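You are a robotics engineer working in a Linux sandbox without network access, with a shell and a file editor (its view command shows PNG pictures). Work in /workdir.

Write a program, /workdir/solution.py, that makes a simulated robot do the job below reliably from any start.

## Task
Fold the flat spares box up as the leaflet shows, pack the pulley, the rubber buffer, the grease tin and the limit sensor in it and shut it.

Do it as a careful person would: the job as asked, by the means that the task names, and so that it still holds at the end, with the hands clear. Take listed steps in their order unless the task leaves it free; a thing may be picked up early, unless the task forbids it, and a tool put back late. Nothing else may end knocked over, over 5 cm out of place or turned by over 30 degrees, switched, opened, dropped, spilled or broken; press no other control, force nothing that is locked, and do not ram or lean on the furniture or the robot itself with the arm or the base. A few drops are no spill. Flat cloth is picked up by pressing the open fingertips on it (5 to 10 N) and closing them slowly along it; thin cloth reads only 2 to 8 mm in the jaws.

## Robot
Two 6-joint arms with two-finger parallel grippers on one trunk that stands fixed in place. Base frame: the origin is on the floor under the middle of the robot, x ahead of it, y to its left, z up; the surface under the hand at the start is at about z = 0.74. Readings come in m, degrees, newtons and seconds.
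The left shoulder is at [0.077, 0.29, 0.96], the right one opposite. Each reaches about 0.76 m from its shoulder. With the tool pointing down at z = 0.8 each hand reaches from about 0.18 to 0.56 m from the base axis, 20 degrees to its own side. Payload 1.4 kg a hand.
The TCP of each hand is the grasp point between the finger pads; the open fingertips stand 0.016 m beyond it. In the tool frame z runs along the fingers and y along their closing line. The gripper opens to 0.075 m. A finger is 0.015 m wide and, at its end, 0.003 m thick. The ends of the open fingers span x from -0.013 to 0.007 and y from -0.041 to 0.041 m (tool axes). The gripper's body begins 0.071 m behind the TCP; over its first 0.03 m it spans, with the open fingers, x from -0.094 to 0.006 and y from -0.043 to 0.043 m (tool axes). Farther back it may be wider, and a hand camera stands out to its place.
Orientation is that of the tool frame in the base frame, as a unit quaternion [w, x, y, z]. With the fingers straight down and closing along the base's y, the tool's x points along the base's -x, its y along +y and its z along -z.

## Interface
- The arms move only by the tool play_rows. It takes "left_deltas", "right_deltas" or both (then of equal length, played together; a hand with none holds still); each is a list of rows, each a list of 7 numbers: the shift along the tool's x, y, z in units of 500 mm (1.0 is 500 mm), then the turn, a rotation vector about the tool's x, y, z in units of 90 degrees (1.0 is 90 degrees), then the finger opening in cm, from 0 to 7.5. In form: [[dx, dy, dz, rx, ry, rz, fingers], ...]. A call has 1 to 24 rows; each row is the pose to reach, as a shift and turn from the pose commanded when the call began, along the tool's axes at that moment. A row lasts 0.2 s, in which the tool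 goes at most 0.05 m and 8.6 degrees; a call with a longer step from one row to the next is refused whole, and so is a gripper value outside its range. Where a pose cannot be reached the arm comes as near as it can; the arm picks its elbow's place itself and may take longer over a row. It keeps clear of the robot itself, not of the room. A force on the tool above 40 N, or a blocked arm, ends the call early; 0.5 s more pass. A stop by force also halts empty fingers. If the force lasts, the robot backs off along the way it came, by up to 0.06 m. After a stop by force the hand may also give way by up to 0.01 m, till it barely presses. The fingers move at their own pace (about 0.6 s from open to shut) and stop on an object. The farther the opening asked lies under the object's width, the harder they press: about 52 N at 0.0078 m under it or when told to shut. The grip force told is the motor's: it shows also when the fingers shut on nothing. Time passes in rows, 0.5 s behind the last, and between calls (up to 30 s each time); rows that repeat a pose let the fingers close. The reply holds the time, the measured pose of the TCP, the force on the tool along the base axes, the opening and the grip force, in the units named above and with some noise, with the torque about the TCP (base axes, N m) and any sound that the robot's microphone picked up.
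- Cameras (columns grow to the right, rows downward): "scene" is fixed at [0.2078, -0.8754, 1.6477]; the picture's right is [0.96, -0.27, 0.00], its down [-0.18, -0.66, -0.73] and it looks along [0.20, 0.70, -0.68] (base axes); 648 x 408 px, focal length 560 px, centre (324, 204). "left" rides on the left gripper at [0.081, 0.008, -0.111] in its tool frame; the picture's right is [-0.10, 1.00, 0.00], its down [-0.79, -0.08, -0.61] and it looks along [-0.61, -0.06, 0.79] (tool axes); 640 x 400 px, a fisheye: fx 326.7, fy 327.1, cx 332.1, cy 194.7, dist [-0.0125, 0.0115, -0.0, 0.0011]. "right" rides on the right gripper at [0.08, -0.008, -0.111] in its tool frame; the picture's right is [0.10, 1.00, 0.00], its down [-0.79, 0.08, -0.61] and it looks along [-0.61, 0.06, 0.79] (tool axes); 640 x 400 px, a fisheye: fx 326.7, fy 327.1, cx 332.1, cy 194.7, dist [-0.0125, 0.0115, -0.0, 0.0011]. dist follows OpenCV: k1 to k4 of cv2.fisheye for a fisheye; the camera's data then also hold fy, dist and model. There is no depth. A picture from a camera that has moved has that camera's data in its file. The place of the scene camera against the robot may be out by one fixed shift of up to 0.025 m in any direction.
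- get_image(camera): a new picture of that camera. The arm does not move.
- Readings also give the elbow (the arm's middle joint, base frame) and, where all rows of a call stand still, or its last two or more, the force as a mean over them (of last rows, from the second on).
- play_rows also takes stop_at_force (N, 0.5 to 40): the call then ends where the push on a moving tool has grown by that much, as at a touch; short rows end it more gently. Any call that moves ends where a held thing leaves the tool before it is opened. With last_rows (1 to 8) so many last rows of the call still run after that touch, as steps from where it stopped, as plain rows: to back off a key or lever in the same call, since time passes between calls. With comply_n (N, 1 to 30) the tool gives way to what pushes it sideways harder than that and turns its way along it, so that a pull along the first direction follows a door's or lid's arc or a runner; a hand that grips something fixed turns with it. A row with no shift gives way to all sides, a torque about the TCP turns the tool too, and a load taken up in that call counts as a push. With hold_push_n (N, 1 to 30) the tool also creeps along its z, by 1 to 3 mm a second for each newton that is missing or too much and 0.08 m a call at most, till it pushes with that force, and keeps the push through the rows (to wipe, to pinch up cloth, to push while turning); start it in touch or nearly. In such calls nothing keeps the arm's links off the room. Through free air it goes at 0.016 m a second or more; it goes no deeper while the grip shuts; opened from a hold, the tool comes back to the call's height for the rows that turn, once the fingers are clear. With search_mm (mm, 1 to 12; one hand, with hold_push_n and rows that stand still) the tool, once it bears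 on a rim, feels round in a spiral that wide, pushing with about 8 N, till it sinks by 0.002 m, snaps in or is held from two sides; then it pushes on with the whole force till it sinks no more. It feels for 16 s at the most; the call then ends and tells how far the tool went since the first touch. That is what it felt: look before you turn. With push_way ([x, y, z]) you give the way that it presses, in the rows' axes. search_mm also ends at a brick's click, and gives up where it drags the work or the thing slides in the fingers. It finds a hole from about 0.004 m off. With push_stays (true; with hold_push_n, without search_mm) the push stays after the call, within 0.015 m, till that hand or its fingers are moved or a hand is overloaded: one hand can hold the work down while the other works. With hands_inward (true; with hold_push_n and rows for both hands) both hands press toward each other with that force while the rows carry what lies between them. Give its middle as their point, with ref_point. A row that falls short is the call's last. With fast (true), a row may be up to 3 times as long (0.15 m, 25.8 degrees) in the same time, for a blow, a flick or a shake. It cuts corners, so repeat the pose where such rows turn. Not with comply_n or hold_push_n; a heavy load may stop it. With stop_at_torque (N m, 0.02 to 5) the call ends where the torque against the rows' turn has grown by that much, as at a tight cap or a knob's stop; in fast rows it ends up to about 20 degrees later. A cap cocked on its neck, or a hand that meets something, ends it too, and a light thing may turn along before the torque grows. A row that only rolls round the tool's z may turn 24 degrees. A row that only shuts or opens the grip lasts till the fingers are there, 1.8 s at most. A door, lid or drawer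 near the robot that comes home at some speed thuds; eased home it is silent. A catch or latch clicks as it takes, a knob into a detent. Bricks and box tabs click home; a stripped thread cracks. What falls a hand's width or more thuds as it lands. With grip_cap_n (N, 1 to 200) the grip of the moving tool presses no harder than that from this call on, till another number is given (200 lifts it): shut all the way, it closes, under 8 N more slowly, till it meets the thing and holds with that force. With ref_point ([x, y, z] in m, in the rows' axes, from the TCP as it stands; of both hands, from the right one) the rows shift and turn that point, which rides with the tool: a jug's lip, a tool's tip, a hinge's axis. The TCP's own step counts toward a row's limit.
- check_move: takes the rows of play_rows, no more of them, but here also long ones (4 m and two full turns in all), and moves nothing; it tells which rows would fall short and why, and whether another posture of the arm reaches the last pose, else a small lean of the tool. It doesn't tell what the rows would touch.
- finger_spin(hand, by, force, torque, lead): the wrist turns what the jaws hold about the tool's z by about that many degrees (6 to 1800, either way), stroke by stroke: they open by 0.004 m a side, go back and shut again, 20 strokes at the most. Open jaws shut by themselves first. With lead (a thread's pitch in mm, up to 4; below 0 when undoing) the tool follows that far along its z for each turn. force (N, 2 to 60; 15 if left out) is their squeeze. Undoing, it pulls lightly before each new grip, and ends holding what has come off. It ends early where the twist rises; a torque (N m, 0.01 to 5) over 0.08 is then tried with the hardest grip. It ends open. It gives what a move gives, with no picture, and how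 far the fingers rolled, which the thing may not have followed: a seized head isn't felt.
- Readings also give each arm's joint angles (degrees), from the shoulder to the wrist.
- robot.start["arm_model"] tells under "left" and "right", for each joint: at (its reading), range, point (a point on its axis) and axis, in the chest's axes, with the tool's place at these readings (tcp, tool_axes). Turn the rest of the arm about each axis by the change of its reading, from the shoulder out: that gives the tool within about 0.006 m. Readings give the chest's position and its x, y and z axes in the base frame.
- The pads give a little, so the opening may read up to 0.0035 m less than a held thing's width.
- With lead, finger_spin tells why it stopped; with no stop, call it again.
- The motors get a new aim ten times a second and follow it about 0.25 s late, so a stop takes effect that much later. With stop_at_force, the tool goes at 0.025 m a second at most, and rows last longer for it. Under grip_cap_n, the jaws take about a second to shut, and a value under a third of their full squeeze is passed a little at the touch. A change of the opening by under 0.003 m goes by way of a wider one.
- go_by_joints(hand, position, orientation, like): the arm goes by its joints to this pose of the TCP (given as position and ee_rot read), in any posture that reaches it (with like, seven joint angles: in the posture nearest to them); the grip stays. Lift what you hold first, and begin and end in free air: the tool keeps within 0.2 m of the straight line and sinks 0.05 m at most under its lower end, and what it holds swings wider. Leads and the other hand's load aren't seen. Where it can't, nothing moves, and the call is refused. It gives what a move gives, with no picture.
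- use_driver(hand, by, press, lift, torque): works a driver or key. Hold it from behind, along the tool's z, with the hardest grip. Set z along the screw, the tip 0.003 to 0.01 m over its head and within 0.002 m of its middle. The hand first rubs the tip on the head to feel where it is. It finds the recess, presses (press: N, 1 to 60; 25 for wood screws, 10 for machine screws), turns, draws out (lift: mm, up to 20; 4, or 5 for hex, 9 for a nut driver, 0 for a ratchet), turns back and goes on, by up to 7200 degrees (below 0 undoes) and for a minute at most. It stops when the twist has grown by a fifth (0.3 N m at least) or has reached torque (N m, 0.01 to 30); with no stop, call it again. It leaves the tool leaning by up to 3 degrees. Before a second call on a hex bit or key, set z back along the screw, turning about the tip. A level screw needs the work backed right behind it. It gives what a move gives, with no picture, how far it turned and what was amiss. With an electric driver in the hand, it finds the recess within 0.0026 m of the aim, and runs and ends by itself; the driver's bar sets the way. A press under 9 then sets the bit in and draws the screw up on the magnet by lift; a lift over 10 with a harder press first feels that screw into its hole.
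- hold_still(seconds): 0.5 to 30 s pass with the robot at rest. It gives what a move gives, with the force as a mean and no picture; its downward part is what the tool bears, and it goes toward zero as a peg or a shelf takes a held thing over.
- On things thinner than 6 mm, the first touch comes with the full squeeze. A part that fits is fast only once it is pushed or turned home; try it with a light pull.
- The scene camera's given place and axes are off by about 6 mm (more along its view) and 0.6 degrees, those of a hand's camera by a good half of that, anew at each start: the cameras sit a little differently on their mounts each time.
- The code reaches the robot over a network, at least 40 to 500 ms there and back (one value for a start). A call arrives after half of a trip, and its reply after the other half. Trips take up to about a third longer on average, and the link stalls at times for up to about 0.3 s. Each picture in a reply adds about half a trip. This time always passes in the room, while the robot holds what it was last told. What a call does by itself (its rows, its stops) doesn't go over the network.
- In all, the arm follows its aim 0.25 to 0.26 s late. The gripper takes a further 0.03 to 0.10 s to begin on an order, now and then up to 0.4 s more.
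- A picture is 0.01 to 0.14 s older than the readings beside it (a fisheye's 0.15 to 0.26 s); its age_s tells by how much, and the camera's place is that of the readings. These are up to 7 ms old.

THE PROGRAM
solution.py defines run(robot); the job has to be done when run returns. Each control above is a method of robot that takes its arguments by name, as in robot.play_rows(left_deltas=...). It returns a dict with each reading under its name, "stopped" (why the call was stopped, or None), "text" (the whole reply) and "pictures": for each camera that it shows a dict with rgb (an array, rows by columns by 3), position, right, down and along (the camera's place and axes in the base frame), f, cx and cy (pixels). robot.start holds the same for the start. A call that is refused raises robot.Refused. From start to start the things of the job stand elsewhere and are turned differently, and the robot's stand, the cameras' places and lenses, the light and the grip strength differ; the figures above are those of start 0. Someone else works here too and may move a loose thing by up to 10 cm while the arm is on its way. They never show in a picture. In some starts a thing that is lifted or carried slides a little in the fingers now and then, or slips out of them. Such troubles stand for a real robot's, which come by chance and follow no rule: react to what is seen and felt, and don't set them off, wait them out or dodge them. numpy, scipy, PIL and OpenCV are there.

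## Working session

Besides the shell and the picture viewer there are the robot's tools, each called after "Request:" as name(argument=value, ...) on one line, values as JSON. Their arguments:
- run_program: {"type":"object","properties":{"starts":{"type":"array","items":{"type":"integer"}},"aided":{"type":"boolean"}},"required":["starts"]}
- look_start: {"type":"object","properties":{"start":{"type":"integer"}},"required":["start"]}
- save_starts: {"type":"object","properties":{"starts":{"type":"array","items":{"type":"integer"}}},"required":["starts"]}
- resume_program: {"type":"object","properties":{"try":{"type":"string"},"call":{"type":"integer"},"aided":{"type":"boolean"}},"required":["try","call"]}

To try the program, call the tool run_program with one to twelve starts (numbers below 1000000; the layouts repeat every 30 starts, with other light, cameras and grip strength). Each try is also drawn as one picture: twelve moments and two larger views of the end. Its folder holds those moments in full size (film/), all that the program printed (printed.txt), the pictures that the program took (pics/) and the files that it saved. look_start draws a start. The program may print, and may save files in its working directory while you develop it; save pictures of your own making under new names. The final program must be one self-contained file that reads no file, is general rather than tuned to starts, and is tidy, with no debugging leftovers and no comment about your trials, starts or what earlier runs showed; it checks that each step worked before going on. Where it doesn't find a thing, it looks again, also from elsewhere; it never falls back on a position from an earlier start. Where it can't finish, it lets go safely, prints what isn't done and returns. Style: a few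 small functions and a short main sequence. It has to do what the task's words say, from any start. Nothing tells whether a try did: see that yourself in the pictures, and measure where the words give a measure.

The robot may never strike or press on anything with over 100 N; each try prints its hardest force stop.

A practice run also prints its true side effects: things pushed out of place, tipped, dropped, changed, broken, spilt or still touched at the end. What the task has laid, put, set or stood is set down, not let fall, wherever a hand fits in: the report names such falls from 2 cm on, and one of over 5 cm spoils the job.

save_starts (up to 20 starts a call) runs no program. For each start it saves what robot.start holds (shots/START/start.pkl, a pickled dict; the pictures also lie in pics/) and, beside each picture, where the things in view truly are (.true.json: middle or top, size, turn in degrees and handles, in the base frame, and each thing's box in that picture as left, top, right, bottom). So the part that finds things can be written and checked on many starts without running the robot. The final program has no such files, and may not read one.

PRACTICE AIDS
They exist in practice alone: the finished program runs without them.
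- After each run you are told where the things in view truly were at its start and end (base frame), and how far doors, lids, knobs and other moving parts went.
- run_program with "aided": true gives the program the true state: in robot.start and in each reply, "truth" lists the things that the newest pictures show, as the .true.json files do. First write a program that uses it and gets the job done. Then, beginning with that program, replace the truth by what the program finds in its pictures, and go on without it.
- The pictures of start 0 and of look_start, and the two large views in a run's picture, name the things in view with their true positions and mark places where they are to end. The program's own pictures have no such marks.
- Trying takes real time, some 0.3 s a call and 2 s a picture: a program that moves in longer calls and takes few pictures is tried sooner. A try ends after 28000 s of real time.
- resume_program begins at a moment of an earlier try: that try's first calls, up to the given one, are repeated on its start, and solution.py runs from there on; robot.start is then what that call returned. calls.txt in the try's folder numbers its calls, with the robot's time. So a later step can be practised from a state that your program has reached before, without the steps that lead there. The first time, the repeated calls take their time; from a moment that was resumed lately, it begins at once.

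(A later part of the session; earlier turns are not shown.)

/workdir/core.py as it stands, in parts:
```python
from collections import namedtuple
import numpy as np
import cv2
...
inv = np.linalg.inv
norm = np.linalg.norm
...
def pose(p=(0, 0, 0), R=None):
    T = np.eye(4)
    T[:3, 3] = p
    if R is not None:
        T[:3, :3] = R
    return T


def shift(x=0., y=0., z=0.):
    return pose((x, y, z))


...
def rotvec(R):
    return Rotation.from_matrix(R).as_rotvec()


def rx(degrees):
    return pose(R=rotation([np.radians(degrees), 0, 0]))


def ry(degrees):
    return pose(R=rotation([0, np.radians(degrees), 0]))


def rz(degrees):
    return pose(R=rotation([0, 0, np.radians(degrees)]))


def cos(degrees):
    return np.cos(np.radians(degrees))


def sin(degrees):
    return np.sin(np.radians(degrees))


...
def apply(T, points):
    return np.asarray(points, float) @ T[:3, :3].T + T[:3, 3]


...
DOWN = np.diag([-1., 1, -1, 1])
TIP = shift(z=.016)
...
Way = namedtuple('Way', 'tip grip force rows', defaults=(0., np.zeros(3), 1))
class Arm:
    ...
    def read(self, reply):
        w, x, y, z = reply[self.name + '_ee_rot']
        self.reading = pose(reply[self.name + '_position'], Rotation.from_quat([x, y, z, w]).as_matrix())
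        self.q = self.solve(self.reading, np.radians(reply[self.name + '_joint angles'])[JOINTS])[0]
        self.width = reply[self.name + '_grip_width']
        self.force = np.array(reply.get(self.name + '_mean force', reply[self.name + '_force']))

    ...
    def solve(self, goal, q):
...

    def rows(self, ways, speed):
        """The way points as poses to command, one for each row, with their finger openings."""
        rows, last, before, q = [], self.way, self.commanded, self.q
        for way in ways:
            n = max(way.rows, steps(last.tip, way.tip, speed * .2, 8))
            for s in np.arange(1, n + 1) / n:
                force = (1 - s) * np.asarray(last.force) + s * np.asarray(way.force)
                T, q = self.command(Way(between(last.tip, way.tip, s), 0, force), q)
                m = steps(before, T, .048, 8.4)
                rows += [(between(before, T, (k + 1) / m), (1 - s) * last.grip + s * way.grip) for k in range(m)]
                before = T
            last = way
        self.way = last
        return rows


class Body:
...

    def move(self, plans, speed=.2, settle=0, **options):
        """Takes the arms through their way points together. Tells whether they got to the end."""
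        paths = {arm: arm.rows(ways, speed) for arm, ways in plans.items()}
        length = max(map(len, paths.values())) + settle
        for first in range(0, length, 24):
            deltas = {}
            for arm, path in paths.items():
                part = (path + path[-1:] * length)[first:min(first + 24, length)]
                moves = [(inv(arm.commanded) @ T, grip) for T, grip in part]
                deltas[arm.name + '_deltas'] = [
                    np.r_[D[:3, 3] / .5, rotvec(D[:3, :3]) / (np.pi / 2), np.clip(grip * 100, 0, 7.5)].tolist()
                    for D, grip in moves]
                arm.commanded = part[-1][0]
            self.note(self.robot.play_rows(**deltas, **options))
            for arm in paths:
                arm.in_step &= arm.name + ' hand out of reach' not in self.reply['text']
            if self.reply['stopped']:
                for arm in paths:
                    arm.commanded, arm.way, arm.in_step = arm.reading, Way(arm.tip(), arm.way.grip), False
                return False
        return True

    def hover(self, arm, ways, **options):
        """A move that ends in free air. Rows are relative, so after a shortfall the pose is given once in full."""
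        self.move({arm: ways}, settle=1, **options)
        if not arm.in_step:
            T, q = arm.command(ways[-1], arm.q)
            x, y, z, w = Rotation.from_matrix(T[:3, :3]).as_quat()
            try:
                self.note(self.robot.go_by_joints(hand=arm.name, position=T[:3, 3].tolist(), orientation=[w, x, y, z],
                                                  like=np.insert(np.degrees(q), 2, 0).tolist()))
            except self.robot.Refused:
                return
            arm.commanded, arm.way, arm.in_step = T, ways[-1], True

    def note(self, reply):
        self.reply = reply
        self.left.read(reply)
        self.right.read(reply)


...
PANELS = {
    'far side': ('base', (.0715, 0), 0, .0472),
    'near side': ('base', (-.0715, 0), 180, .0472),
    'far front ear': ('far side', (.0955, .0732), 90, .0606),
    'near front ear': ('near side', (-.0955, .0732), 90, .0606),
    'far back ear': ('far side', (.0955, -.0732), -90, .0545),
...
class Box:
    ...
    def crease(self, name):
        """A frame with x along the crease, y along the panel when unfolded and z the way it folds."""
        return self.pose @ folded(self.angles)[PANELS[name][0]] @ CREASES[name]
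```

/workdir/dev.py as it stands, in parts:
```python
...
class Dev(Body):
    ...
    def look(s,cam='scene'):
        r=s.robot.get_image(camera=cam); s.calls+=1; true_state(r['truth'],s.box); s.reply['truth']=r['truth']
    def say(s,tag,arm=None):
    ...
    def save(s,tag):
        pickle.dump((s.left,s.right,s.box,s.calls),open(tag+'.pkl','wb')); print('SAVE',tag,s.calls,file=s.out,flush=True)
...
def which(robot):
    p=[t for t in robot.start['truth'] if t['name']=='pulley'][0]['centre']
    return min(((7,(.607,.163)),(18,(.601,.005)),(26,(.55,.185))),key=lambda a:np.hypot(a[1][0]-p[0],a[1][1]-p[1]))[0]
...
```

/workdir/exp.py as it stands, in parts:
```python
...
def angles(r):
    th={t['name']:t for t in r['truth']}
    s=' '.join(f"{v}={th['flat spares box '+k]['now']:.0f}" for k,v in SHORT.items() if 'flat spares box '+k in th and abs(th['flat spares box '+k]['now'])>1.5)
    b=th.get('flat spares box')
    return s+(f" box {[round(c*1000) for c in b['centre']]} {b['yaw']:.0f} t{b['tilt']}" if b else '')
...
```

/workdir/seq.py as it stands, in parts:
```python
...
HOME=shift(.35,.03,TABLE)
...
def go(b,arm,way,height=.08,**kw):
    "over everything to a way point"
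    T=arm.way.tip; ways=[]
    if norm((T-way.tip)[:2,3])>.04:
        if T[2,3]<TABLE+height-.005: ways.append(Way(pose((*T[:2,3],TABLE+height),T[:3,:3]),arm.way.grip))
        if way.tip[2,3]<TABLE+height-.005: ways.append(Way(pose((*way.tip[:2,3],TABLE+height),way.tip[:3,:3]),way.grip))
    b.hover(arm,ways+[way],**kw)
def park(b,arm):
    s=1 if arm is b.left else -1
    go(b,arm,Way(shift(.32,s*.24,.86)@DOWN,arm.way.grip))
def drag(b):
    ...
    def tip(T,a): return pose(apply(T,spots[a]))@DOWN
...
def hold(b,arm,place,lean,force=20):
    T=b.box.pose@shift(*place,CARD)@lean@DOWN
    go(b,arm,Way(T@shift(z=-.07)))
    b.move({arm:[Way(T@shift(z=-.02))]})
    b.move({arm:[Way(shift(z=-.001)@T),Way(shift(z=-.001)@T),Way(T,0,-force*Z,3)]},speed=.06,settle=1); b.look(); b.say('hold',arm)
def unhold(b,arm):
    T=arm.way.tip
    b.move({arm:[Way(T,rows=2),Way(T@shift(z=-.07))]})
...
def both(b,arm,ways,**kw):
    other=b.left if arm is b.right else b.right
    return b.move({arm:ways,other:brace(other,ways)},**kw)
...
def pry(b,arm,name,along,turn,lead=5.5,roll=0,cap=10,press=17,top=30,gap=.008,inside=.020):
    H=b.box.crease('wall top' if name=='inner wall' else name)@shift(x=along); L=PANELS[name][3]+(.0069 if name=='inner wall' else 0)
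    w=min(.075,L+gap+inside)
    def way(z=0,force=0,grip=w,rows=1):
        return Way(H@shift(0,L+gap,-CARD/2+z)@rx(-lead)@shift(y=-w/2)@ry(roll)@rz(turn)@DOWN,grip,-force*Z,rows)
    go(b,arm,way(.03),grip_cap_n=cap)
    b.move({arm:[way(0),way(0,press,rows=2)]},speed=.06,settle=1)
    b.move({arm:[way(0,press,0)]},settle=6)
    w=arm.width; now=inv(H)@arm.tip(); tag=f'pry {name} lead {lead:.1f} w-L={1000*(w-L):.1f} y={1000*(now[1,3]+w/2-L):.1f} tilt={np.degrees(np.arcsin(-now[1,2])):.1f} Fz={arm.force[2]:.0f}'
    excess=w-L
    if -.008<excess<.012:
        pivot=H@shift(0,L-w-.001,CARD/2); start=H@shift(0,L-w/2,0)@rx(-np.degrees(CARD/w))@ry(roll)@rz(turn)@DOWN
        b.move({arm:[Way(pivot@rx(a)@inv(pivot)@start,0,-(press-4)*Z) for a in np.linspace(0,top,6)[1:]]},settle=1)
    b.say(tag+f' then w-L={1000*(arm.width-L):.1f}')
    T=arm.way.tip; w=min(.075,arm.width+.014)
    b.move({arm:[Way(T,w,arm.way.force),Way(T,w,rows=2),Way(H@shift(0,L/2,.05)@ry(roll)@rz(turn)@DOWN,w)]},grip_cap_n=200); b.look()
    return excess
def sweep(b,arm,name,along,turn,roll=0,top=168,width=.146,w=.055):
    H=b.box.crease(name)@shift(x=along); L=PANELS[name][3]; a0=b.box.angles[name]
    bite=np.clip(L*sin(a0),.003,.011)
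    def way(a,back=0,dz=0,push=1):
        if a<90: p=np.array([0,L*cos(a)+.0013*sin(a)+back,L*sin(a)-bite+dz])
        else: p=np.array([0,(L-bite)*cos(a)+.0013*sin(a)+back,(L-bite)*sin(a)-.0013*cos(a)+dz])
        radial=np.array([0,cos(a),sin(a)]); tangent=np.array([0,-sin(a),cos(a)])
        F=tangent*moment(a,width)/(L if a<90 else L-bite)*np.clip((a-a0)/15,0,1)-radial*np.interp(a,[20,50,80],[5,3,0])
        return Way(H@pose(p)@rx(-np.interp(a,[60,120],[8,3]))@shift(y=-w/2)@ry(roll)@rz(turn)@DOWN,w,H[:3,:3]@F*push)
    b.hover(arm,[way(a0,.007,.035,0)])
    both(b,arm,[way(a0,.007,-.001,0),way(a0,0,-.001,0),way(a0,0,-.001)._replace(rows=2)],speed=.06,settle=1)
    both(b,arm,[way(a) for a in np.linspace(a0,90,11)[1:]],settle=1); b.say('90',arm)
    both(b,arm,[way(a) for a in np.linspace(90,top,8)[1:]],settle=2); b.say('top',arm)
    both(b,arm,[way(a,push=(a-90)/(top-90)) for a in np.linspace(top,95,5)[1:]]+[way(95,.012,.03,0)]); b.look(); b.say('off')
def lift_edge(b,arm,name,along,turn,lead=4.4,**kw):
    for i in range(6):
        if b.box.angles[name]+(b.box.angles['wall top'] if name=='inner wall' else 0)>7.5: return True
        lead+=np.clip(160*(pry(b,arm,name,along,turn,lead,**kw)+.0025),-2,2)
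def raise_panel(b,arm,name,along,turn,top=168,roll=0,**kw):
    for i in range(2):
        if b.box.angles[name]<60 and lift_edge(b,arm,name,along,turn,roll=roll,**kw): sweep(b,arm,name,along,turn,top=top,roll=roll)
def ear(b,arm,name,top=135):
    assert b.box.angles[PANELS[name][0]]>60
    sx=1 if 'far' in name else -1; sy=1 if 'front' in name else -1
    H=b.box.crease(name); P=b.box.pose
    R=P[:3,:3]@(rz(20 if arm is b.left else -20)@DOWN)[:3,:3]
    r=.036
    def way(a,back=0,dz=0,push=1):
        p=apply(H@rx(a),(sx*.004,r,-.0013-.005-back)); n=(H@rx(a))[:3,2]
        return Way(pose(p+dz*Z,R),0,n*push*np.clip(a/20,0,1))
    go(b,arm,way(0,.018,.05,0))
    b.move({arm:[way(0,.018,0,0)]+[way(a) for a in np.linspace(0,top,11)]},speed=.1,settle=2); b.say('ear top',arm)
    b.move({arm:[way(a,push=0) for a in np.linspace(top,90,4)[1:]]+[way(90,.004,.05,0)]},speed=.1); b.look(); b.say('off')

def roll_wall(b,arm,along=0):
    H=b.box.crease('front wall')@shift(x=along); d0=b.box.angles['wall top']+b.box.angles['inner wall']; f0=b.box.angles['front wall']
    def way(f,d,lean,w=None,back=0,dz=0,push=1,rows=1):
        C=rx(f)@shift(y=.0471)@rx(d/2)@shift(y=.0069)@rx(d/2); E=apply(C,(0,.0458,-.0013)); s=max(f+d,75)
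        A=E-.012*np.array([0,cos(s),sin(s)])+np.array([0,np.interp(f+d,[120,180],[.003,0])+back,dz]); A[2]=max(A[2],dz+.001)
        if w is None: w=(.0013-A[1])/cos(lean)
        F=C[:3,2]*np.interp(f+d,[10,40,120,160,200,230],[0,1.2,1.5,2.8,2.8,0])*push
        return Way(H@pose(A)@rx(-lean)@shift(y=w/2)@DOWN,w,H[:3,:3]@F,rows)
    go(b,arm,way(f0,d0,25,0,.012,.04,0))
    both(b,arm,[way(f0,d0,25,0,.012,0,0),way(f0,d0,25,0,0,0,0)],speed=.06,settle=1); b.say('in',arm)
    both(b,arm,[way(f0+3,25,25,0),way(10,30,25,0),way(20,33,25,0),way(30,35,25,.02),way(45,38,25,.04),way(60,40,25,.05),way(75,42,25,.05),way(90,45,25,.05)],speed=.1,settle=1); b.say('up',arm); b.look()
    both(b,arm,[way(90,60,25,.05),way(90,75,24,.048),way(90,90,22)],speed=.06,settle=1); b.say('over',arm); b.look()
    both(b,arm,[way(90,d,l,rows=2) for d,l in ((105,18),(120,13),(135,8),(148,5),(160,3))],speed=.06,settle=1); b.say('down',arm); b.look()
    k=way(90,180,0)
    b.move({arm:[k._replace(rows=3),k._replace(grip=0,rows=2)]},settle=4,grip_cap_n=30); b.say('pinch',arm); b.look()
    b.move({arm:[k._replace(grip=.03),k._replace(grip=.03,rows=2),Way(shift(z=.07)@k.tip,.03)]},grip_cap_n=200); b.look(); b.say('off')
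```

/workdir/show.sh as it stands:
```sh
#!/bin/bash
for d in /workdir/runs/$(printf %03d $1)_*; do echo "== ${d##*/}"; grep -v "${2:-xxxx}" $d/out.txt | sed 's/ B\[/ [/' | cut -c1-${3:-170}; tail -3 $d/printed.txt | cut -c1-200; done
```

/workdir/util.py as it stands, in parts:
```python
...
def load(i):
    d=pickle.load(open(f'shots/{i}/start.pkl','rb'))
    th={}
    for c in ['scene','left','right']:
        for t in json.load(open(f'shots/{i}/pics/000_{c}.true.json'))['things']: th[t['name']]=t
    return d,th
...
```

Request:
run_program(starts=[7,26], aided=true)

```text
start 7: the program ran to its end; ended at 322 s after 142 calls; force stops 1, the hardest at 45 N; side effects: none; picture: runs/023_start7/film.png
truly, at the start (base frame, m): flat spares box middle [0.352, 0.1, 0.741], turned 174.0 degrees; pulley middle [0.607, 0.163, 0.749], turned -166.0 degrees; flat spares box inside top [0.352, 0.099, 0.743], turned 174.0 degrees; rubber buffer middle [0.526, 0.173, 0.749], turned -25.0 degrees; grease tin middle [0.549, -0.06, 0.749], turned 99.0 degrees; limit sensor middle [0.546, -0.153, 0.748], turned -179.0 degrees; flat spares box front wall middle [0.362, 0.2, 0.741], turned to -0.0 degrees (shut 90.0, open 0.0); flat spares box wall top middle [0.365, 0.227, 0.741], turned to -0.0 degrees (shut 90.0, open 0.0); flat spares box inner wall middle [0.367, 0.253, 0.741], turned to 0.0 degrees (shut 90.0, open 0.0); flat spares box left front ear middle [0.457, 0.193, 0.741], turned to -0.0 degrees (shut 90.0, open 0.0); flat spares box right front ear middle [0.268, 0.212, 0.741], turned to -0.0 degrees (shut 90.0, open 0.0); flat spares box left side middle [0.446, 0.091, 0.741], turned to -0.0 degrees (shut 90.0, open 0.0); flat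 spares box right side middle [0.257, 0.11, 0.741], turned to -0.0 degrees (shut 90.0, open 0.0); white guide roller middle [0.375, 0.39, 0.746], turned -90.0 degrees; white guide roller middle [0.45, 0.39, 0.746], turned -90.0 degrees; flat spares box back wall middle [0.342, 0.0, 0.741], turned to -0.0 degrees (shut 90.0, open 0.0)
truly, at the end (base frame, m): flat spares box middle [0.353, 0.03, 0.742], turned 178.0 degrees; pulley middle [0.607, 0.163, 0.749], turned -166.0 degrees; flat spares box inside top [0.353, 0.029, 0.743], turned 178.0 degrees; rubber buffer middle [0.526, 0.173, 0.749], turned -25.0 degrees; grease tin middle [0.549, -0.06, 0.749], turned 99.0 degrees; limit sensor middle [0.546, -0.153, 0.748], turned -179.0 degrees; flat spares box lid flap middle [0.344, -0.255, 0.742], turned to 0.1 degrees (shut 90.0, open 0.0); flat spares box inner wall middle [0.358, 0.184, 0.745], turned to 6.9 degrees (shut 90.0, open 0.0); flat spares box lid middle [0.347, -0.165, 0.742], turned to -0.0 degrees (shut 90.0, open 0.0); flat spares box right lid wing middle [0.262, -0.165, 0.742], turned to 0.2 degrees (shut 90.0, open 0.0); flat spares box wall top middle [0.357, 0.158, 0.742], turned to 0.4 degrees (shut 90.0, open 0.0); flat spares box right front ear middle [0.301, 0.116, 0.774], turned to 69.7 degrees (shut 90.0, open 0.0); flat spares box front wall middle [0.356, 0.131, 0.741], turned to -0.0 degrees (shut 90.0, open 0.0); flat spares box left lid wing middle [0.432, -0.17, 0.742], turned to 0.3 degrees (shut 90.0, open 0.0); flat spares box left front ear middle [0.409, 0.116, 0.771], turned to 61.9 degrees (shut 90.0, open 0.0); white guide roller middle [0.375, 0.39, 0.746], turned -90.0 degrees
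truly, parts that move: flat spares box front wall turns from 90 (shut) to 0 (open) degrees: -0 at the start, -0.2 to 1.9 on the way, -0 at the end; flat spares box wall top turns from 90 (shut) to 0 (open) degrees: -0 at the start, -1.3 to 12.5 on the way, 0.4 at the end; flat spares box inner wall turns from 90 (shut) to 0 (open) degrees: 0 at the start, 0 to 23.8 on the way, 6.9 at the end; flat spares box left front ear turns from 90 (shut) to 0 (open) degrees: -0 at the start, -8.7 to 120.9 on the way, 61.9 at the end; flat spares box right front ear turns from 90 (shut) to 0 (open) degrees: -0 at the start, -11.8 to 134 on the way, 69.7 at the end; flat spares box left side turns from 90 (shut) to 0 (open) degrees: -0 at the start, -0 to 138.9 on the way, 74 at the end; flat spares box right side turns from 90 (shut) to 0 (open) degrees: -0 at the start, -0 to 140.7 on the way, 67.7 at the end; flat spares box back wall turns from 90 (shut) to 0 (open) degrees: -0 at the start, -0.8 to 4.9 on the way, 0 at the end

start 26: the program ran to its end; ended at 314 s after 152 calls; force stops 1, the hardest at 47 N; side effects: none; picture: runs/023_start26/film.png
truly, at the start (base frame, m): flat spares box middle [0.351, 0.028, 0.741], turned 170.0 degrees; pulley middle [0.55, 0.185, 0.749], turned 179.0 degrees; flat spares box inside top [0.351, 0.027, 0.743], turned 170.0 degrees; rubber buffer middle [0.567, -0.119, 0.749], turned -114.0 degrees; grease tin middle [0.558, 0.03, 0.749], turned -34.0 degrees; limit sensor middle [0.595, 0.126, 0.748], turned 98.0 degrees; flat spares box back wall middle [0.333, -0.07, 0.741], turned to -0.0 degrees (shut 90.0, open 0.0); flat spares box lid middle [0.316, -0.164, 0.741], turned to 0.0 degrees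 (shut 90.0, open 0.0); flat spares box right lid wing middle [0.232, -0.152, 0.741], turned to 0.0 degrees (shut 90.0, open 0.0); flat spares box right back ear middle [0.24, -0.053, 0.741], turned to 0.0 degrees (shut 90.0, open 0.0); flat spares box left lid wing middle [0.399, -0.182, 0.741], turned to 0.0 degrees (shut 90.0, open 0.0); flat spares box left back ear middle [0.427, -0.086, 0.741], turned to 0.0 degrees (shut 90.0, open 0.0); flat spares box inner wall middle [0.378, 0.18, 0.741], turned to 0.0 degrees (shut 90.0, open 0.0); flat spares box wall top middle [0.373, 0.154, 0.741], turned to -0.0 degrees (shut 90.0, open 0.0); flat spares box right front ear middle [0.276, 0.146, 0.741], turned to -0.0 degrees (shut 90.0, open 0.0); flat spares box lid flap middle [0.3, -0.253, 0.741], turned to 0.0 degrees (shut 90.0, open 0.0)
truly, at the end (base frame, m): flat spares box middle [0.345, 0.033, 0.741], turned 177.0 degrees; pulley middle [0.55, 0.185, 0.749], turned 179.0 degrees; flat spares box inside top [0.345, 0.031, 0.743], turned 177.0 degrees; rubber buffer middle [0.567, -0.119, 0.749], turned -114.0 degrees; grease tin middle [0.558, 0.03, 0.749], turned -34.0 degrees; limit sensor middle [0.595, 0.126, 0.748], turned 98.0 degrees; flat spares box lid flap middle [0.331, -0.253, 0.742], turned to 0.0 degrees (shut 90.0, open 0.0); flat spares box inner wall middle [0.352, 0.186, 0.746], turned to 4.1 degrees (shut 90.0, open 0.0); flat spares box lid middle [0.335, -0.163, 0.741], turned to -0.0 degrees (shut 90.0, open 0.0); flat spares box wall top middle [0.351, 0.16, 0.742], turned to 6.4 degrees (shut 90.0, open 0.0); flat spares box right front ear middle [0.293, 0.119, 0.774], turned to 67.9 degrees (shut 90.0, open 0.0); flat spares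 box right lid wing middle [0.25, -0.161, 0.742], turned to 0.2 degrees (shut 90.0, open 0.0); flat spares box left lid wing middle [0.42, -0.17, 0.742], turned to 0.1 degrees (shut 90.0, open 0.0); flat spares box front wall middle [0.35, 0.133, 0.741], turned to -0.0 degrees (shut 90.0, open 0.0); flat spares box left front ear middle [0.409, 0.123, 0.771], turned to 45.3 degrees (shut 90.0, open 0.0); white guide roller middle [0.375, 0.39, 0.746], turned -90.0 degrees
truly, parts that move: flat spares box back wall turns from 90 (shut) to 0 (open) degrees: -0 at the start, -0.6 to 4.8 on the way, 0 at the end; flat spares box lid turns from 90 (shut) to 0 (open) degrees: 0 at the start, -0.3 to 0.1 on the way, -0 at the end; flat spares box right lid wing turns from 90 (shut) to 0 (open) degrees: 0 at the start, 0 to 0.3 on the way, 0.2 at the end; flat spares box right back ear turns from 90 (shut) to 0 (open) degrees: 0 at the start, -6.6 to 132.9 on the way, 69 at the end; flat spares box left lid wing turns from 90 (shut) to 0 (open) degrees: 0 at the start, 0 to 0.2 on the way, 0.1 at the end; flat spares box left back ear turns from 90 (shut) to 0 (open) degrees: 0 at the start, -4.7 to 138.7 on the way, 71.6 at the end; flat spares box inner wall turns from 90 (shut) to 0 (open) degrees: 0 at the start, -1.2 to 17.8 on the way, 4.1 at the end; flat spares box wall top turns from 90 (shut) to 0 (open) degrees: -0 at the start, -0.3 to 19.9 on the way, 6.4 at the end
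```

```bash
cd /workdir; ./show.sh 23 "dragged\| 90 \| top \[.*w5"
```

```text
== 023_start26
24 hold [-9.6 -56.3 -2.7] w0.0 F[-0.4 -0.2 21.3]  [344.2 28.6] -2.1 
28 pry far side lead 4.4 w-L=-2.0 y=-2.3 tilt=3.3 Fz=17 then w-L=-6.3  FS=6 [344.2 28.6] -2.0 
34 pry far side lead 4.5 w-L=-2.0 y=-2.6 tilt=3.4 Fz=16 then w-L=-4.0  FS=36 [344.3 28.5] -2.1 
42 off  FS=72 [344.2 28.6] -2.0 
46 pry near side lead 4.4 w-L=-3.4 y=-0.2 tilt=2.9 Fz=17 then w-L=-18.5  FS=72 [344.1 28.6] -1.9 
52 pry near side lead 4.3 w-L=-2.5 y=-0.6 tilt=2.7 Fz=17 then w-L=-21.4  FS=72 NS=5 [344.0 28.6] -1.9 
58 pry near side lead 4.3 w-L=-2.3 y=-0.7 tilt=2.7 Fz=16 then w-L=-4.6  FS=72 NS=34 [343.9 28.6] -1.8 
   ! 59 left hand out of reach, approached as far as the arm can: row 1 (row 1: the arm can't take that pose from this posture; short by 0.0 m and 3.0 degrees)
67 off  FS=72 NS=72 [344.4 28.8] -2.1 
SAVE sides 67
72 hold [-1.0 114.5 -0.8] w0.0 F[3.3 -1.6 13.7] FS=72 NS=72 [344.4 28.8] -2.1 
74 ear top [50.7 -56.6 31.4] w0.0 F[-6.4 -7.4 2.0] FS=76 NS=72 FBE=139 [344.4 28.8] -2.1 
76 off  FS=69 NS=72 FBE=72 [344.4 28.8] -2.1 
78 ear top [-51.2 -53.5 31.2] w0.0 F[-4.5 -5.5 2.0] FS=69 NS=70 FBE=72 NBE=133 [344.4 28.8] -2.1 
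80 off  FS=69 NS=68 FBE=72 NBE=69 [344.3 28.8] -2.1 
85 hold [-0.8 -165.3 -0.7] w0.0 F[3.0 0.9 9.7] FBE=72 NBE=69 [344.3 28.7] -2.1 
87 ear top [51.9 64.8 39.0] w0.0 F[-4.8 8.7 2.8] FS=82 FFE=113 FBE=72 NBE=69 back=5 [344.5 28.1] -2.2 t5
89 off  FS=71 FFE=59 FBE=72 NBE=69 [344.7 28.7] -2.2 
91 ear top [-56.5 54.4 39.7] w0.0 F[-2.5 3.7 2.2] NS=67 NFE=132 FBE=72 NBE=69 [344.7 28.7] -2.2 
93 off  NS=66 NFE=68 FBE=72 NBE=69 [344.7 28.7] -2.2 
SAVE ears 93
99 hold [-1.1 -30.8 -2.3] w0.0 F[1.7 0.1 19.9] FS=71 NS=66 FFE=58 NFE=68 FBE=72 NBE=69 [344.7 28.7] -2.1 
102 pry inner wall lead 4.4 w-L=-14.7 y=-1.6 tilt=2.2 Fz=8 then w-L=-14.7  FS=72 NS=66 FFE=51 NFE=68 FBE=72 NBE=69 inner=2 [344.7 28.8] -2.2 
   ! 103 left hand out of reach, approached as far as the arm can: row 1 (row 1: the arm can't take that pose from this posture; short by 0.0 m and 3.0 degrees)
   ! 105 stopped in row 2 (left hand): the force on the tool passed its limit at 47 N (the readings are from after the stop); the commanded pose is now the measured one
   ! 109 the left forearm leant on something, up to 7 N
109 pry inner wall lead 2.4 w-L=8.5 y=2.8 tilt=1.9 Fz=13 then w-L=-7.8  FS=72 NS=66 FFE=45 NFE=68 FBE=72 NBE=69 top=20 inner=13 [344.7 29.7] -2.8 
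   ! 110 left hand out of reach, approached as far as the arm can: row 2 (row 2: the arm would meet the other arm; short by 0.007 m and 2.0 degrees)
116 pry inner wall lead 4.2 w-L=-5.4 y=0.2 tilt=2.7 Fz=11 then w-L=-8.6  FS=71 NS=66 FFE=43 NFE=68 FBE=72 NBE=69 top=17 inner=16 [344.6 30.7] -2.8 
122 pry inner wall lead 3.7 w-L=-1.1 y=0.3 tilt=2.4 Fz=13 then w-L=-6.0  FS=71 NS=66 FFE=45 NFE=68 FBE=72 NBE=69 top=20 inner=16 [344.9 31.4] -2.7 
128 pry inner wall lead 4.0 w-L=-4.0 y=-0.3 tilt=2.5 Fz=11 then w-L=-7.5  FS=71 NS=66 FFE=45 NFE=68 FBE=72 NBE=69 top=18 inner=17 [344.8 32.2] -2.8 
134 pry inner wall lead 3.7 w-L=-3.1 y=-0.5 tilt=2.5 Fz=11 then w-L=-7.2  FS=71 NS=66 FFE=45 NFE=68 FBE=72 NBE=69 top=18 inner=18 [344.8 32.3] -2.8 
SAVE pried 136
138 in [-0.3 178.3 2.1] w0.0 F[-0.2 -0.1 2.5] FS=71 NS=66 FFE=45 NFE=68 FBE=72 NBE=69 top=4 inner=3 [344.8 32.4] -2.8 
139 up [-3.4 73.7 70.6] w50.2 F[-5.1 2.0 1.7] FS=71 NS=66 FFE=45 NFE=68 FBE=72 NBE=69 top=6 inner=4 [344.8 32.4] -2.8 
141 over [-2.2 61.8 44.4] w43.2 F[-5.7 2.3 2.2] FS=71 NS=66 FFE=45 NFE=68 FBE=72 NBE=69 top=6 inner=4 [344.8 32.4] -2.8 
143 down [1.3 65.8 19.0] w21.2 F[-6.2 3.0 2.3] FS=71 NS=66 FFE=45 NFE=68 FBE=72 NBE=69 top=6 inner=4 [344.8 32.4] -2.8 
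145 pinch [1.8 71.8 14.8] w0.0 F[-2.7 1.5 1.7] FS=71 NS=66 FFE=45 NFE=68 FBE=72 NBE=69 top=6 inner=4 [344.8 32.4] -2.8 
148 off  FS=71 NS=66 FFE=45 NFE=68 FBE=72 NBE=69 top=6 inner=4 [344.8 32.4] -2.8 
SAVE wall 148
152 end  FFE=45 NFE=68 top=6 inner=4 [344.9 32.6] -2.8 
== 023_start7
24 hold [-7.7 -56.4 -2.5] w0.0 F[-0.7 -0.8 21.7]  [351.4 31.3] -0.6 
   ! 25 left hand out of reach, approached as far as the arm can: row 13 (row 13: the arm would meet the other arm; short by 0.023 m and 0.0 degrees)
29 pry far side lead 4.4 w-L=-0.8 y=-2.0 tilt=3.0 Fz=17 then w-L=-2.7  FS=29 [351.6 31.3] -0.7 
37 off  FS=74 [351.6 31.4] -0.6 
41 pry near side lead 4.4 w-L=-2.7 y=-0.5 tilt=2.8 Fz=12 then w-L=-16.5  FS=74 NS=6 [351.5 31.5] -0.6 
47 pry near side lead 4.4 w-L=-3.2 y=-0.7 tilt=2.9 Fz=10 then w-L=-4.1  FS=74 NS=34 [351.5 31.6] -0.6 
   ! 48 left hand out of reach, approached as far as the arm can: row 1 (row 1: the arm can't take that pose from this posture; short by 0.0 m and 3.0 degrees)
56 off  FS=74 NS=74 [351.9 31.8] -0.8 
SAVE sides 56
61 hold [-2.4 115.5 -1.7] w0.0 F[-4.7 1.4 10.3] FS=74 NS=74 [351.8 31.8] -0.9 
63 ear top [49.0 -57.9 30.1] w0.0 F[-6.7 -7.8 1.8] FS=78 NS=74 FBE=136 [352.2 32.3] -0.6 t1
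65 off  FS=71 NS=74 FBE=72 [352.2 32.3] -0.6 
67 ear top [-49.5 -53.2 31.2] w0.0 F[-4.2 -5.1 1.7] FS=71 NS=72 FBE=72 NBE=133 [352.2 32.3] -0.6 
69 off  FS=71 NS=70 FBE=72 NBE=70 [352.3 32.3] -0.6 
74 hold [0.0 -164.3 -1.1] w0.0 F[-3.4 -2.1 12.6] FBE=72 NBE=70 [352.2 32.4] -0.6 
76 ear top [50.9 63.2 39.6] w0.0 F[-6.8 9.0 2.6] FS=83 FFE=121 FBE=72 NBE=70 back=5 [352.1 31.4] -0.6 t5
78 off  FS=73 FFE=63 FBE=72 NBE=70 [352.3 32.2] -0.6 
80 ear top [-55.1 52.8 39.0] w0.0 F[-4.5 4.6 1.7] NS=70 NFE=134 FBE=72 NBE=70 [352.1 32.2] -0.6 
82 off  NS=68 NFE=70 FBE=72 NBE=70 [352.1 32.2] -0.5 
SAVE ears 82
88 hold [0.2 -32.3 -2.3] w0.0 F[-2.7 -1.7 19.2] FS=73 NS=68 FFE=63 NFE=70 FBE=72 NBE=70 [352.2 32.3] -0.6 
92 pry inner wall lead 4.4 w-L=-7.6 y=-0.6 tilt=2.7 Fz=9 then w-L=-10.7  FS=73 NS=68 FFE=73 NFE=70 FBE=72 NBE=70 top=9 inner=20 [352.3 32.2] -0.7 
97 pry inner wall lead 3.6 w-L=-10.9 y=-1.5 tilt=1.6 Fz=9 then w-L=-10.9  FS=74 NS=68 FFE=63 NFE=70 FBE=72 NBE=70 inner=6 [352.3 32.3] -0.6 
   ! 103 left hand out of reach, approached as far as the arm can: row 5 (row 5: the arm would meet the other arm; short by 0.003 m and 3.0 degrees)
103 pry inner wall lead 2.2 w-L=5.7 y=0.2 tilt=2.1 Fz=12 then w-L=-6.4  FS=74 NS=68 FFE=76 NFE=70 FBE=72 NBE=70 top=12 inner=21 [352.4 32.2] -0.6 
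109 pry inner wall lead 3.6 w-L=-9.2 y=-1.1 tilt=1.7 Fz=9 then w-L=-9.2  FS=74 NS=68 FFE=61 NFE=70 FBE=72 NBE=70 inner=6 [352.4 32.2] -0.6 
   ! 110 left hand out of reach, approached as far as the arm can: row 1 (row 1: the arm can't take that pose from this posture; short by 0.0 m and 3.0 degrees)
   ! 112 stopped in row 2 (left hand): the force on the tool passed its limit at 45 N (the readings are from after the stop); the commanded pose is now the measured one
116 pry inner wall lead 2.5 w-L=-6.6 y=-1.1 tilt=1.1 Fz=9 then w-L=-12.0  FS=76 NS=68 FFE=72 NFE=70 FBE=72 NBE=70 top=12 inner=24 [353.6 32.1] -1.6 
   ! 117 left hand out of reach, approached as far as the arm can: row 2 (row 2: the arm would meet the other arm; short by 0.004 m and 1.0 degrees)
   ! 123 left hand out of reach, approached as far as the arm can: row 5 (row 5: the arm would meet the other arm; short by 0.005 m and 4.0 degrees)
123 pry inner wall lead 1.8 w-L=8.9 y=1.8 tilt=1.9 Fz=13 then w-L=-5.5  FS=74 NS=68 FFE=76 NFE=70 FBE=71 NBE=70 front=2 top=12 inner=22 [353.4 31.6] -2.0 
   ! 124 left hand out of reach, approached as far as the arm can: row 2 (row 2: the arm would meet the other arm; short by 0.004 m and 1.0 degrees)
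SAVE pried 125
128 in [-0.6 178.4 2.6] w0.0 F[1.9 0.6 -0.2] FS=74 NS=68 FFE=63 NFE=70 FBE=71 NBE=70 inner=7 [353.3 30.0] -1.8 
129 up [-2.8 72.6 70.9] w50.4 F[-5.8 2.5 2.0] FS=74 NS=68 FFE=63 NFE=70 FBE=71 NBE=70 inner=7 [353.3 30.4] -1.8 
131 over [-2.2 59.6 45.3] w43.5 F[-4.9 3.2 1.6] FS=74 NS=68 FFE=63 NFE=70 FBE=71 NBE=70 inner=7 [353.3 30.4] -1.8 
133 down [1.4 65.8 19.9] w21.5 F[-5.6 3.7 1.2] FS=74 NS=68 FFE=63 NFE=70 FBE=71 NBE=70 inner=7 [353.3 30.4] -1.8 
135 pinch [1.8 71.3 16.0] w0.0 F[-2.7 1.9 1.5] FS=74 NS=68 FFE=63 NFE=70 FBE=71 NBE=70 inner=7 [353.3 30.4] -1.8 
138 off  FS=74 NS=68 FFE=62 NFE=70 FBE=71 NBE=70 inner=7 [353.2 30.4] -1.8 
SAVE wall 138
142 end  FFE=62 NFE=70 inner=7 [353.2 30.4] -1.8 
```

```bash
cd /workdir; sed -n '96,111p' runs/023_start26/calls.txt | tr '\n' ';'; echo; sed -n '44,60p' runs/023_start26/calls.txt | tr '\n' ';'; python3 - <<'E'
import pickle
from dev import *
l,r,box,n=pickle.load(open('runs/023_start26/ears.pkl','rb'))
for nm,T in (('inner0',shift(.345,.175,.74)@rx(-4)@DOWN),('inner30',shift(.345,.175,.755)@rx(30)@DOWN),('inner-60',shift(.345,.175,.755)@rx(30)@rz(0)@DOWN),('near30',shift(.25,.07,.755)@ry(30)@rx(-14)@rz(-90)@DOWN)):
    q,m=l.solve(T@inv(TIP),l.q); print(nm,np.degrees(q),m)
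E
```

```text
96 194.9 s play_rows;97 196.0 s play_rows;98 198.4 s play_rows;99 198.6 s get_image;100 200.1 s play_rows;101 202.1 s play_rows;102 209.1 s play_rows;103 211.7 s play_rows;104 211.9 s get_image;105 213.3 s play_rows;106 214.3 s go_by_joints;107 216.3 s play_rows;108 223.3 s play_rows;109 226.7 s play_rows;110 228.0 s play_rows;111 228.2 s get_image;
44 84.6 s play_rows;45 91.6 s play_rows;46 93.7 s play_rows;47 96.1 s play_rows;48 96.3 s get_image;49 97.6 s play_rows;50 99.6 s play_rows;51 106.5 s play_rows;52 109.3 s play_rows;53 111.7 s play_rows;54 111.9 s get_image;55 113.2 s play_rows;56 115.1 s play_rows;57 122.1 s play_rows;58 124.6 s play_rows;59 126.5 s play_rows;60 126.8 s get_image;inner0 [18.8 34.7 115.0 29.0 86.2 18.9] 1.7898249495554557e-05
inner30 [33.3 47.9 93.4 56.3 114.7 37.2] 5.9481714624213134e-06
inner-60 [33.3 47.9 93.4 56.3 114.7 37.2] 5.9481714624213134e-06
near30 [38.9 41.7 103.9 49.5 60.5 -51.4] 5.431098801338406e-06
```

```bash
cd /workdir; ls runs/023_start26/pics | grep png | tr '\n' ' ' | cut -c1-600; python3 - <<'E'
import cv2,numpy as np,glob
fs=sorted(glob.glob('runs/023_start26/pics/*scene.png'))
ims=[]
for f in fs[15:19]:
    a=cv2.imread(f); a=(255*(a/255.)**.7).astype(np.uint8); a=cv2.resize(a[20:330,100:480],None,fx=1.4,fy=1.4,interpolation=cv2.INTER_CUBIC); cv2.putText(a,f[-13:-4],(3,14),0,.5,(0,255,255),1); ims.append(a)
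cv2.imwrite('v/a.png',np.vstack([np.hstack(ims[:2]),np.hstack(ims[2:])]))
E
```

```text
000_left.png 000_right.png 000_scene.png 001_scene.png 012_scene.png 023_scene.png 029_scene.png 037_scene.png 044_scene.png 051_scene.png 058_scene.png 065_scene.png 072_scene.png 080_scene.png 086_scene.png 091_scene.png 095_scene.png 100_scene.png 104_scene.png 108_scene.png 114_scene.png 120_scene.png 128_scene.png 136_scene.png 143_scene.png 150_scene.png 157_scene.png 161_scene.png 163_scene.png 165_scene.png 167_scene.png 169_scene.png 173_scene.png 
```

View /workdir/v/a.png

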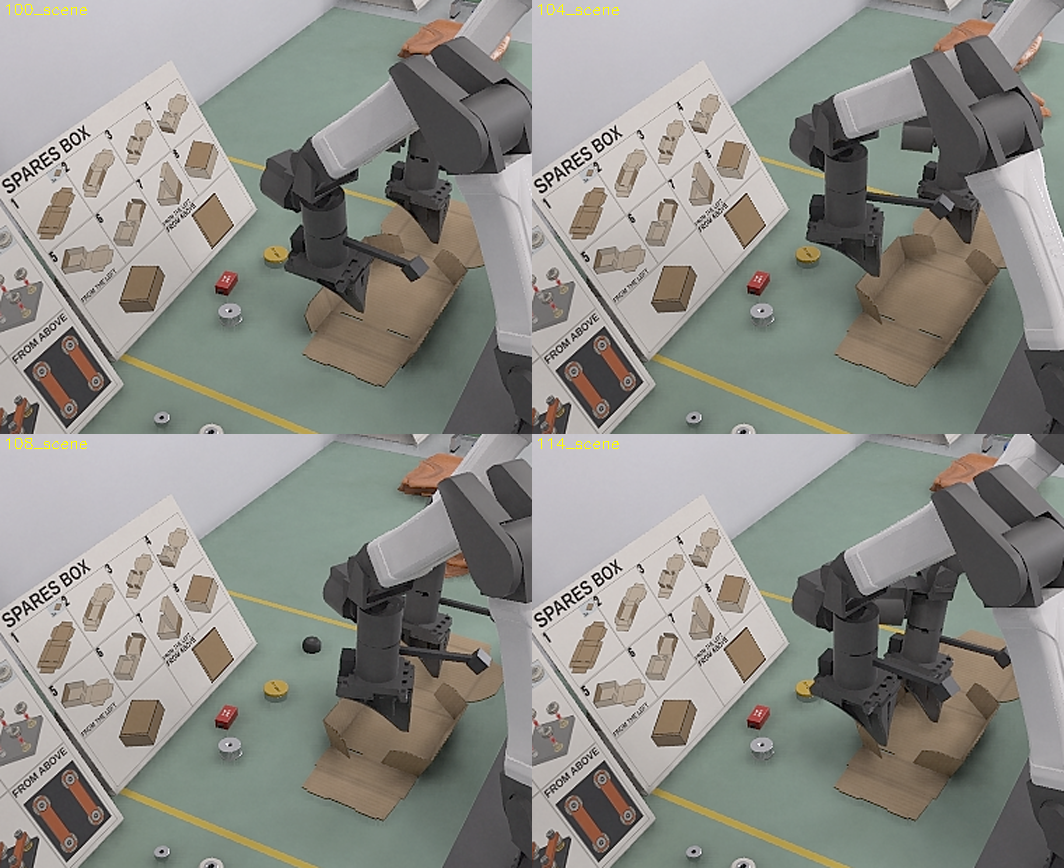

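```bash
cd /workdir; python3 - <<'E'
import cv2,numpy as np,glob
ims=[]
for n in (120,128):
    f=f'runs/023_start26/pics/{n}_scene.png'
    a=cv2.imread(f); a=(255*(a/255.)**.7).astype(np.uint8); a=cv2.resize(a[20:330,100:480],None,fx=1.4,fy=1.4,interpolation=cv2.INTER_CUBIC); cv2.putText(a,f[-13:-4],(3,14),0,.5,(0,255,255),1); ims.append(a)
cv2.imwrite('v/a.png',np.hstack(ims))
E
```

```text
(no output)
```

View /workdir/v/a.png

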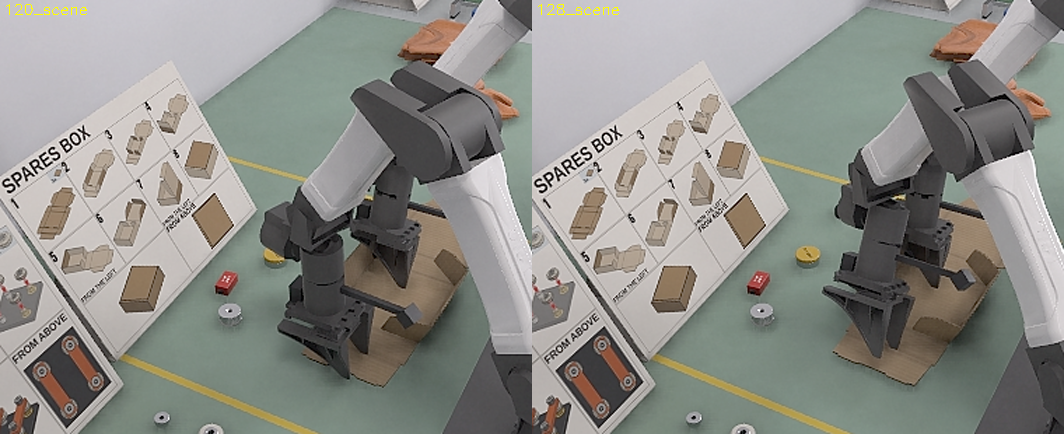

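```bash
cd /workdir; python3 - <<'E'
s=open('core.py').read()
i=s.index("    def move(self"); j=s.index("    def hover(")
s=s[:i]+'''    def move(self, plans, speed=.2, settle=0, **options):
        """Takes the arms through their way points together. Tells whether they got to the end."""
        paths = {arm: arm.rows(ways, speed) for arm, ways in plans.items()}
        length = max(map(len, paths.values())) + settle
        done = shortfalls = 0
        while done < length:
            parts = {arm: (path + path[-1:] * length)[done:min(done + 24, length)] for arm, path in paths.items()}
            deltas = {arm.name + '_deltas': [arm.delta(*row) for row in part] for arm, part in parts.items()}
            self.note(self.robot.play_rows(**deltas, **options))
            short = re.search(r'out of reach[^:]*: row (\\d+)', self.reply['text'])
            played = int(short[1]) if short else min(24, length - done)
            done, shortfalls = done + played, shortfalls + bool(short)
            for arm, part in parts.items():
                arm.commanded = part[played - 1][0]
                arm.in_step &= arm.name + ' hand out of reach' not in self.reply['text']
            if self.reply['stopped'] or shortfalls > 2:
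                for arm in paths:
                    arm.commanded, arm.way, arm.in_step = arm.reading, Way(arm.tip(), arm.way.grip), False
                return False
        return True

'''+s[j:]
s=s.replace('''    def rows(self, ways, speed):''','''    def delta(self, T, grip):
        D = inv(self.commanded) @ T
        return np.r_[D[:3, 3] / .5, rotvec(D[:3, :3]) / (np.pi / 2), np.clip(grip * 100, 0, 7.5)].tolist()

    def rows(self, ways, speed):''')
s=s.replace("from collections import namedtuple\n","import re\nfrom collections import namedtuple\n")
open('core.py','w').write(s)
s=open('seq.py').read()
s=s.replace("b.move({arm:[way(0,press,0)]},settle=6)","b.move({arm:[way(0,press,0)]},settle=2)")
s=s.replace("[Way(T,w,arm.way.force),Way(T,w,rows=2),","[Way(T,w,arm.way.force*.7),Way(T,w,rows=2),")
s=s.replace("H=b.box.crease('wall top' if name=='inner wall' else name)@shift(x=along); L=PANELS[name][3]+(.0069 if name=='inner wall' else 0)","H=b.box.crease(name)@shift(x=along); L=PANELS[name][3]")
s=s.replace("R=P[:3,:3]@(rz(20 if arm is b.left else -20)@DOWN)[:3,:3]","R=P[:3,:3]@(rx(-10*sy)@rz(20*sy)@DOWN)[:3,:3]")
i=s.index('def roll_wall')
s=s[:i]+'''def wall_edge(f,d):
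    C=rx(f)@shift(y=.0471)@rx(d/2)@shift(y=.0069)@rx(d/2)
    return apply(C,(0,.0458,-.0013)),C[:3,2]
def raise_wall(b,arm,w=.025):
    H=b.box.crease('front wall'); d0=b.box.angles['wall top']+b.box.angles['inner wall']; f0=b.box.angles['front wall']
    bite=np.clip(wall_edge(f0,d0)[0][2],.003,.011)
    def way(f,d,back=0,dz=0,push=1):
        E,n=wall_edge(f,d); s=max(f+d,70)
        F=n*np.interp(f,[0,15,90],[0,1,1.6])-E/norm(E)*np.interp(f,[15,50],[3,0])
        return Way(H@pose(E-bite*np.array([0,cos(s),sin(s)])+[0,back,dz])@rx(-20)@shift(y=-w/2)@DOWN,w,H[:3,:3]@F*push)
    go(b,arm,way(f0,d0,.012,.04,0))
    both(b,arm,[way(f0,d0,.012,-.001,0),way(f0,d0,0,-.001,0),way(f0,d0,0,-.001)._replace(rows=2)],speed=.06,settle=1); b.say('in',arm)
    both(b,arm,[way(f,d) for f,d in ((f0+2,d0+5),(6,25),(12,30),(20,33),(30,35),(45,36),(60,38),(75,40),(90,40))],speed=.1,settle=1); b.say('up',arm)
    both(b,arm,[way(f,d,push=0) for f,d in ((75,35),(60,30),(45,25))]+[way(35,20,.01,.03,0)]); b.look(); b.say('off')
def roll_wall(b,arm,along=0):
    H=b.box.crease('front wall')@shift(x=along); d0=b.box.angles['wall top']+b.box.angles['inner wall']; f0=b.box.angles['front wall']
    def way(f,d,lean,w=None,back=0,dz=0,push=1,rows=1):
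        E,n=wall_edge(f,d); s=max(f+d,75)
        A=E-.013*np.array([0,cos(s),sin(s)])+np.array([0,np.interp(f+d,[120,180],[.003,0])+back,dz])
        if w is None: w=(.0013-A[1])/cos(lean)
        F=n*np.interp(f+d,[50,80,120,160,200,230],[0,1.2,1.5,2.8,2.8,0])*push
        return Way(H@pose(A)@rx(-lean)@shift(y=w/2)@DOWN,w,H[:3,:3]@F,rows)
    go(b,arm,way(f0,d0,25,.05,.025,.03,0))
    both(b,arm,[way(f0,d0,25,.05,.015,0,0)]+[way(f,d,25,.05) for f,d in zip(np.linspace(f0,90,6),np.linspace(d0,45,6))],speed=.1,settle=1); b.say('up',arm); b.look()
    both(b,arm,[way(90,60,25,.05),way(90,75,24,.048),way(90,90,22)],speed=.06,settle=1); b.say('over',arm); b.look()
    both(b,arm,[way(90,d,l,rows=2) for d,l in ((105,18),(120,13),(135,8),(148,5),(160,3))],speed=.06,settle=1); b.say('down',arm); b.look()
    k=way(90,180,0)
    b.move({arm:[k._replace(rows=3),k._replace(grip=0)]},settle=2,grip_cap_n=30); b.say('pinch',arm); b.look()
    b.move({arm:[k._replace(grip=.03),Way(shift(z=.07)@k.tip,.03)]},grip_cap_n=200); b.look(); b.say('off')
'''
s=s.replace(">7.5: return True",">(11 if name=='inner wall' else 7.5): return True")
open('seq.py','w').write(s)
E
cat > solution.py <<'E'
import sys; sys.path.insert(0,'/workdir')
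from seq import *
@guarded
def run(robot):
    st=which(robot); b=Dev(robot,st); b.look()
    drag(b)
    if norm((b.box.pose-HOME)[:2,3])>.008 or abs(b.box.pose[1,0])>.06: drag(b)
    hold(b,b.right,(0,-.16),rx(15),14)
    lift_edge(b,b.left,'inner wall',0,0,top=44)
    unhold(b,b.right); hold(b,b.right,(-.008,-.05),rx(18),20)
    raise_panel(b,b.left,'far side',-.04,0,roll=-14,top=155)
    raise_panel(b,b.left,'near side',.04,180,roll=14,top=155)
    b.save('sides')
    unhold(b,b.right); hold(b,b.left,(0,.055),rx(-18),14)
    ear(b,b.right,'far back ear')
    ear(b,b.right,'near back ear')
    unhold(b,b.left); go(b,b.left,Way(b.box.pose@shift(.09,.12,.09)@rx(-10)@DOWN)); hold(b,b.right,(0,-.03),rx(15),18)
    ear(b,b.left,'far front ear',140)
    ear(b,b.left,'near front ear')
    b.save('ears')
    raise_wall(b,b.left)
    b.save('raised')
    roll_wall(b,b.left)
    b.save('wall')
    park(b,b.left); unhold(b,b.right); park(b,b.right); b.look(); b.say('end')
E
```

```text
(no output)
```

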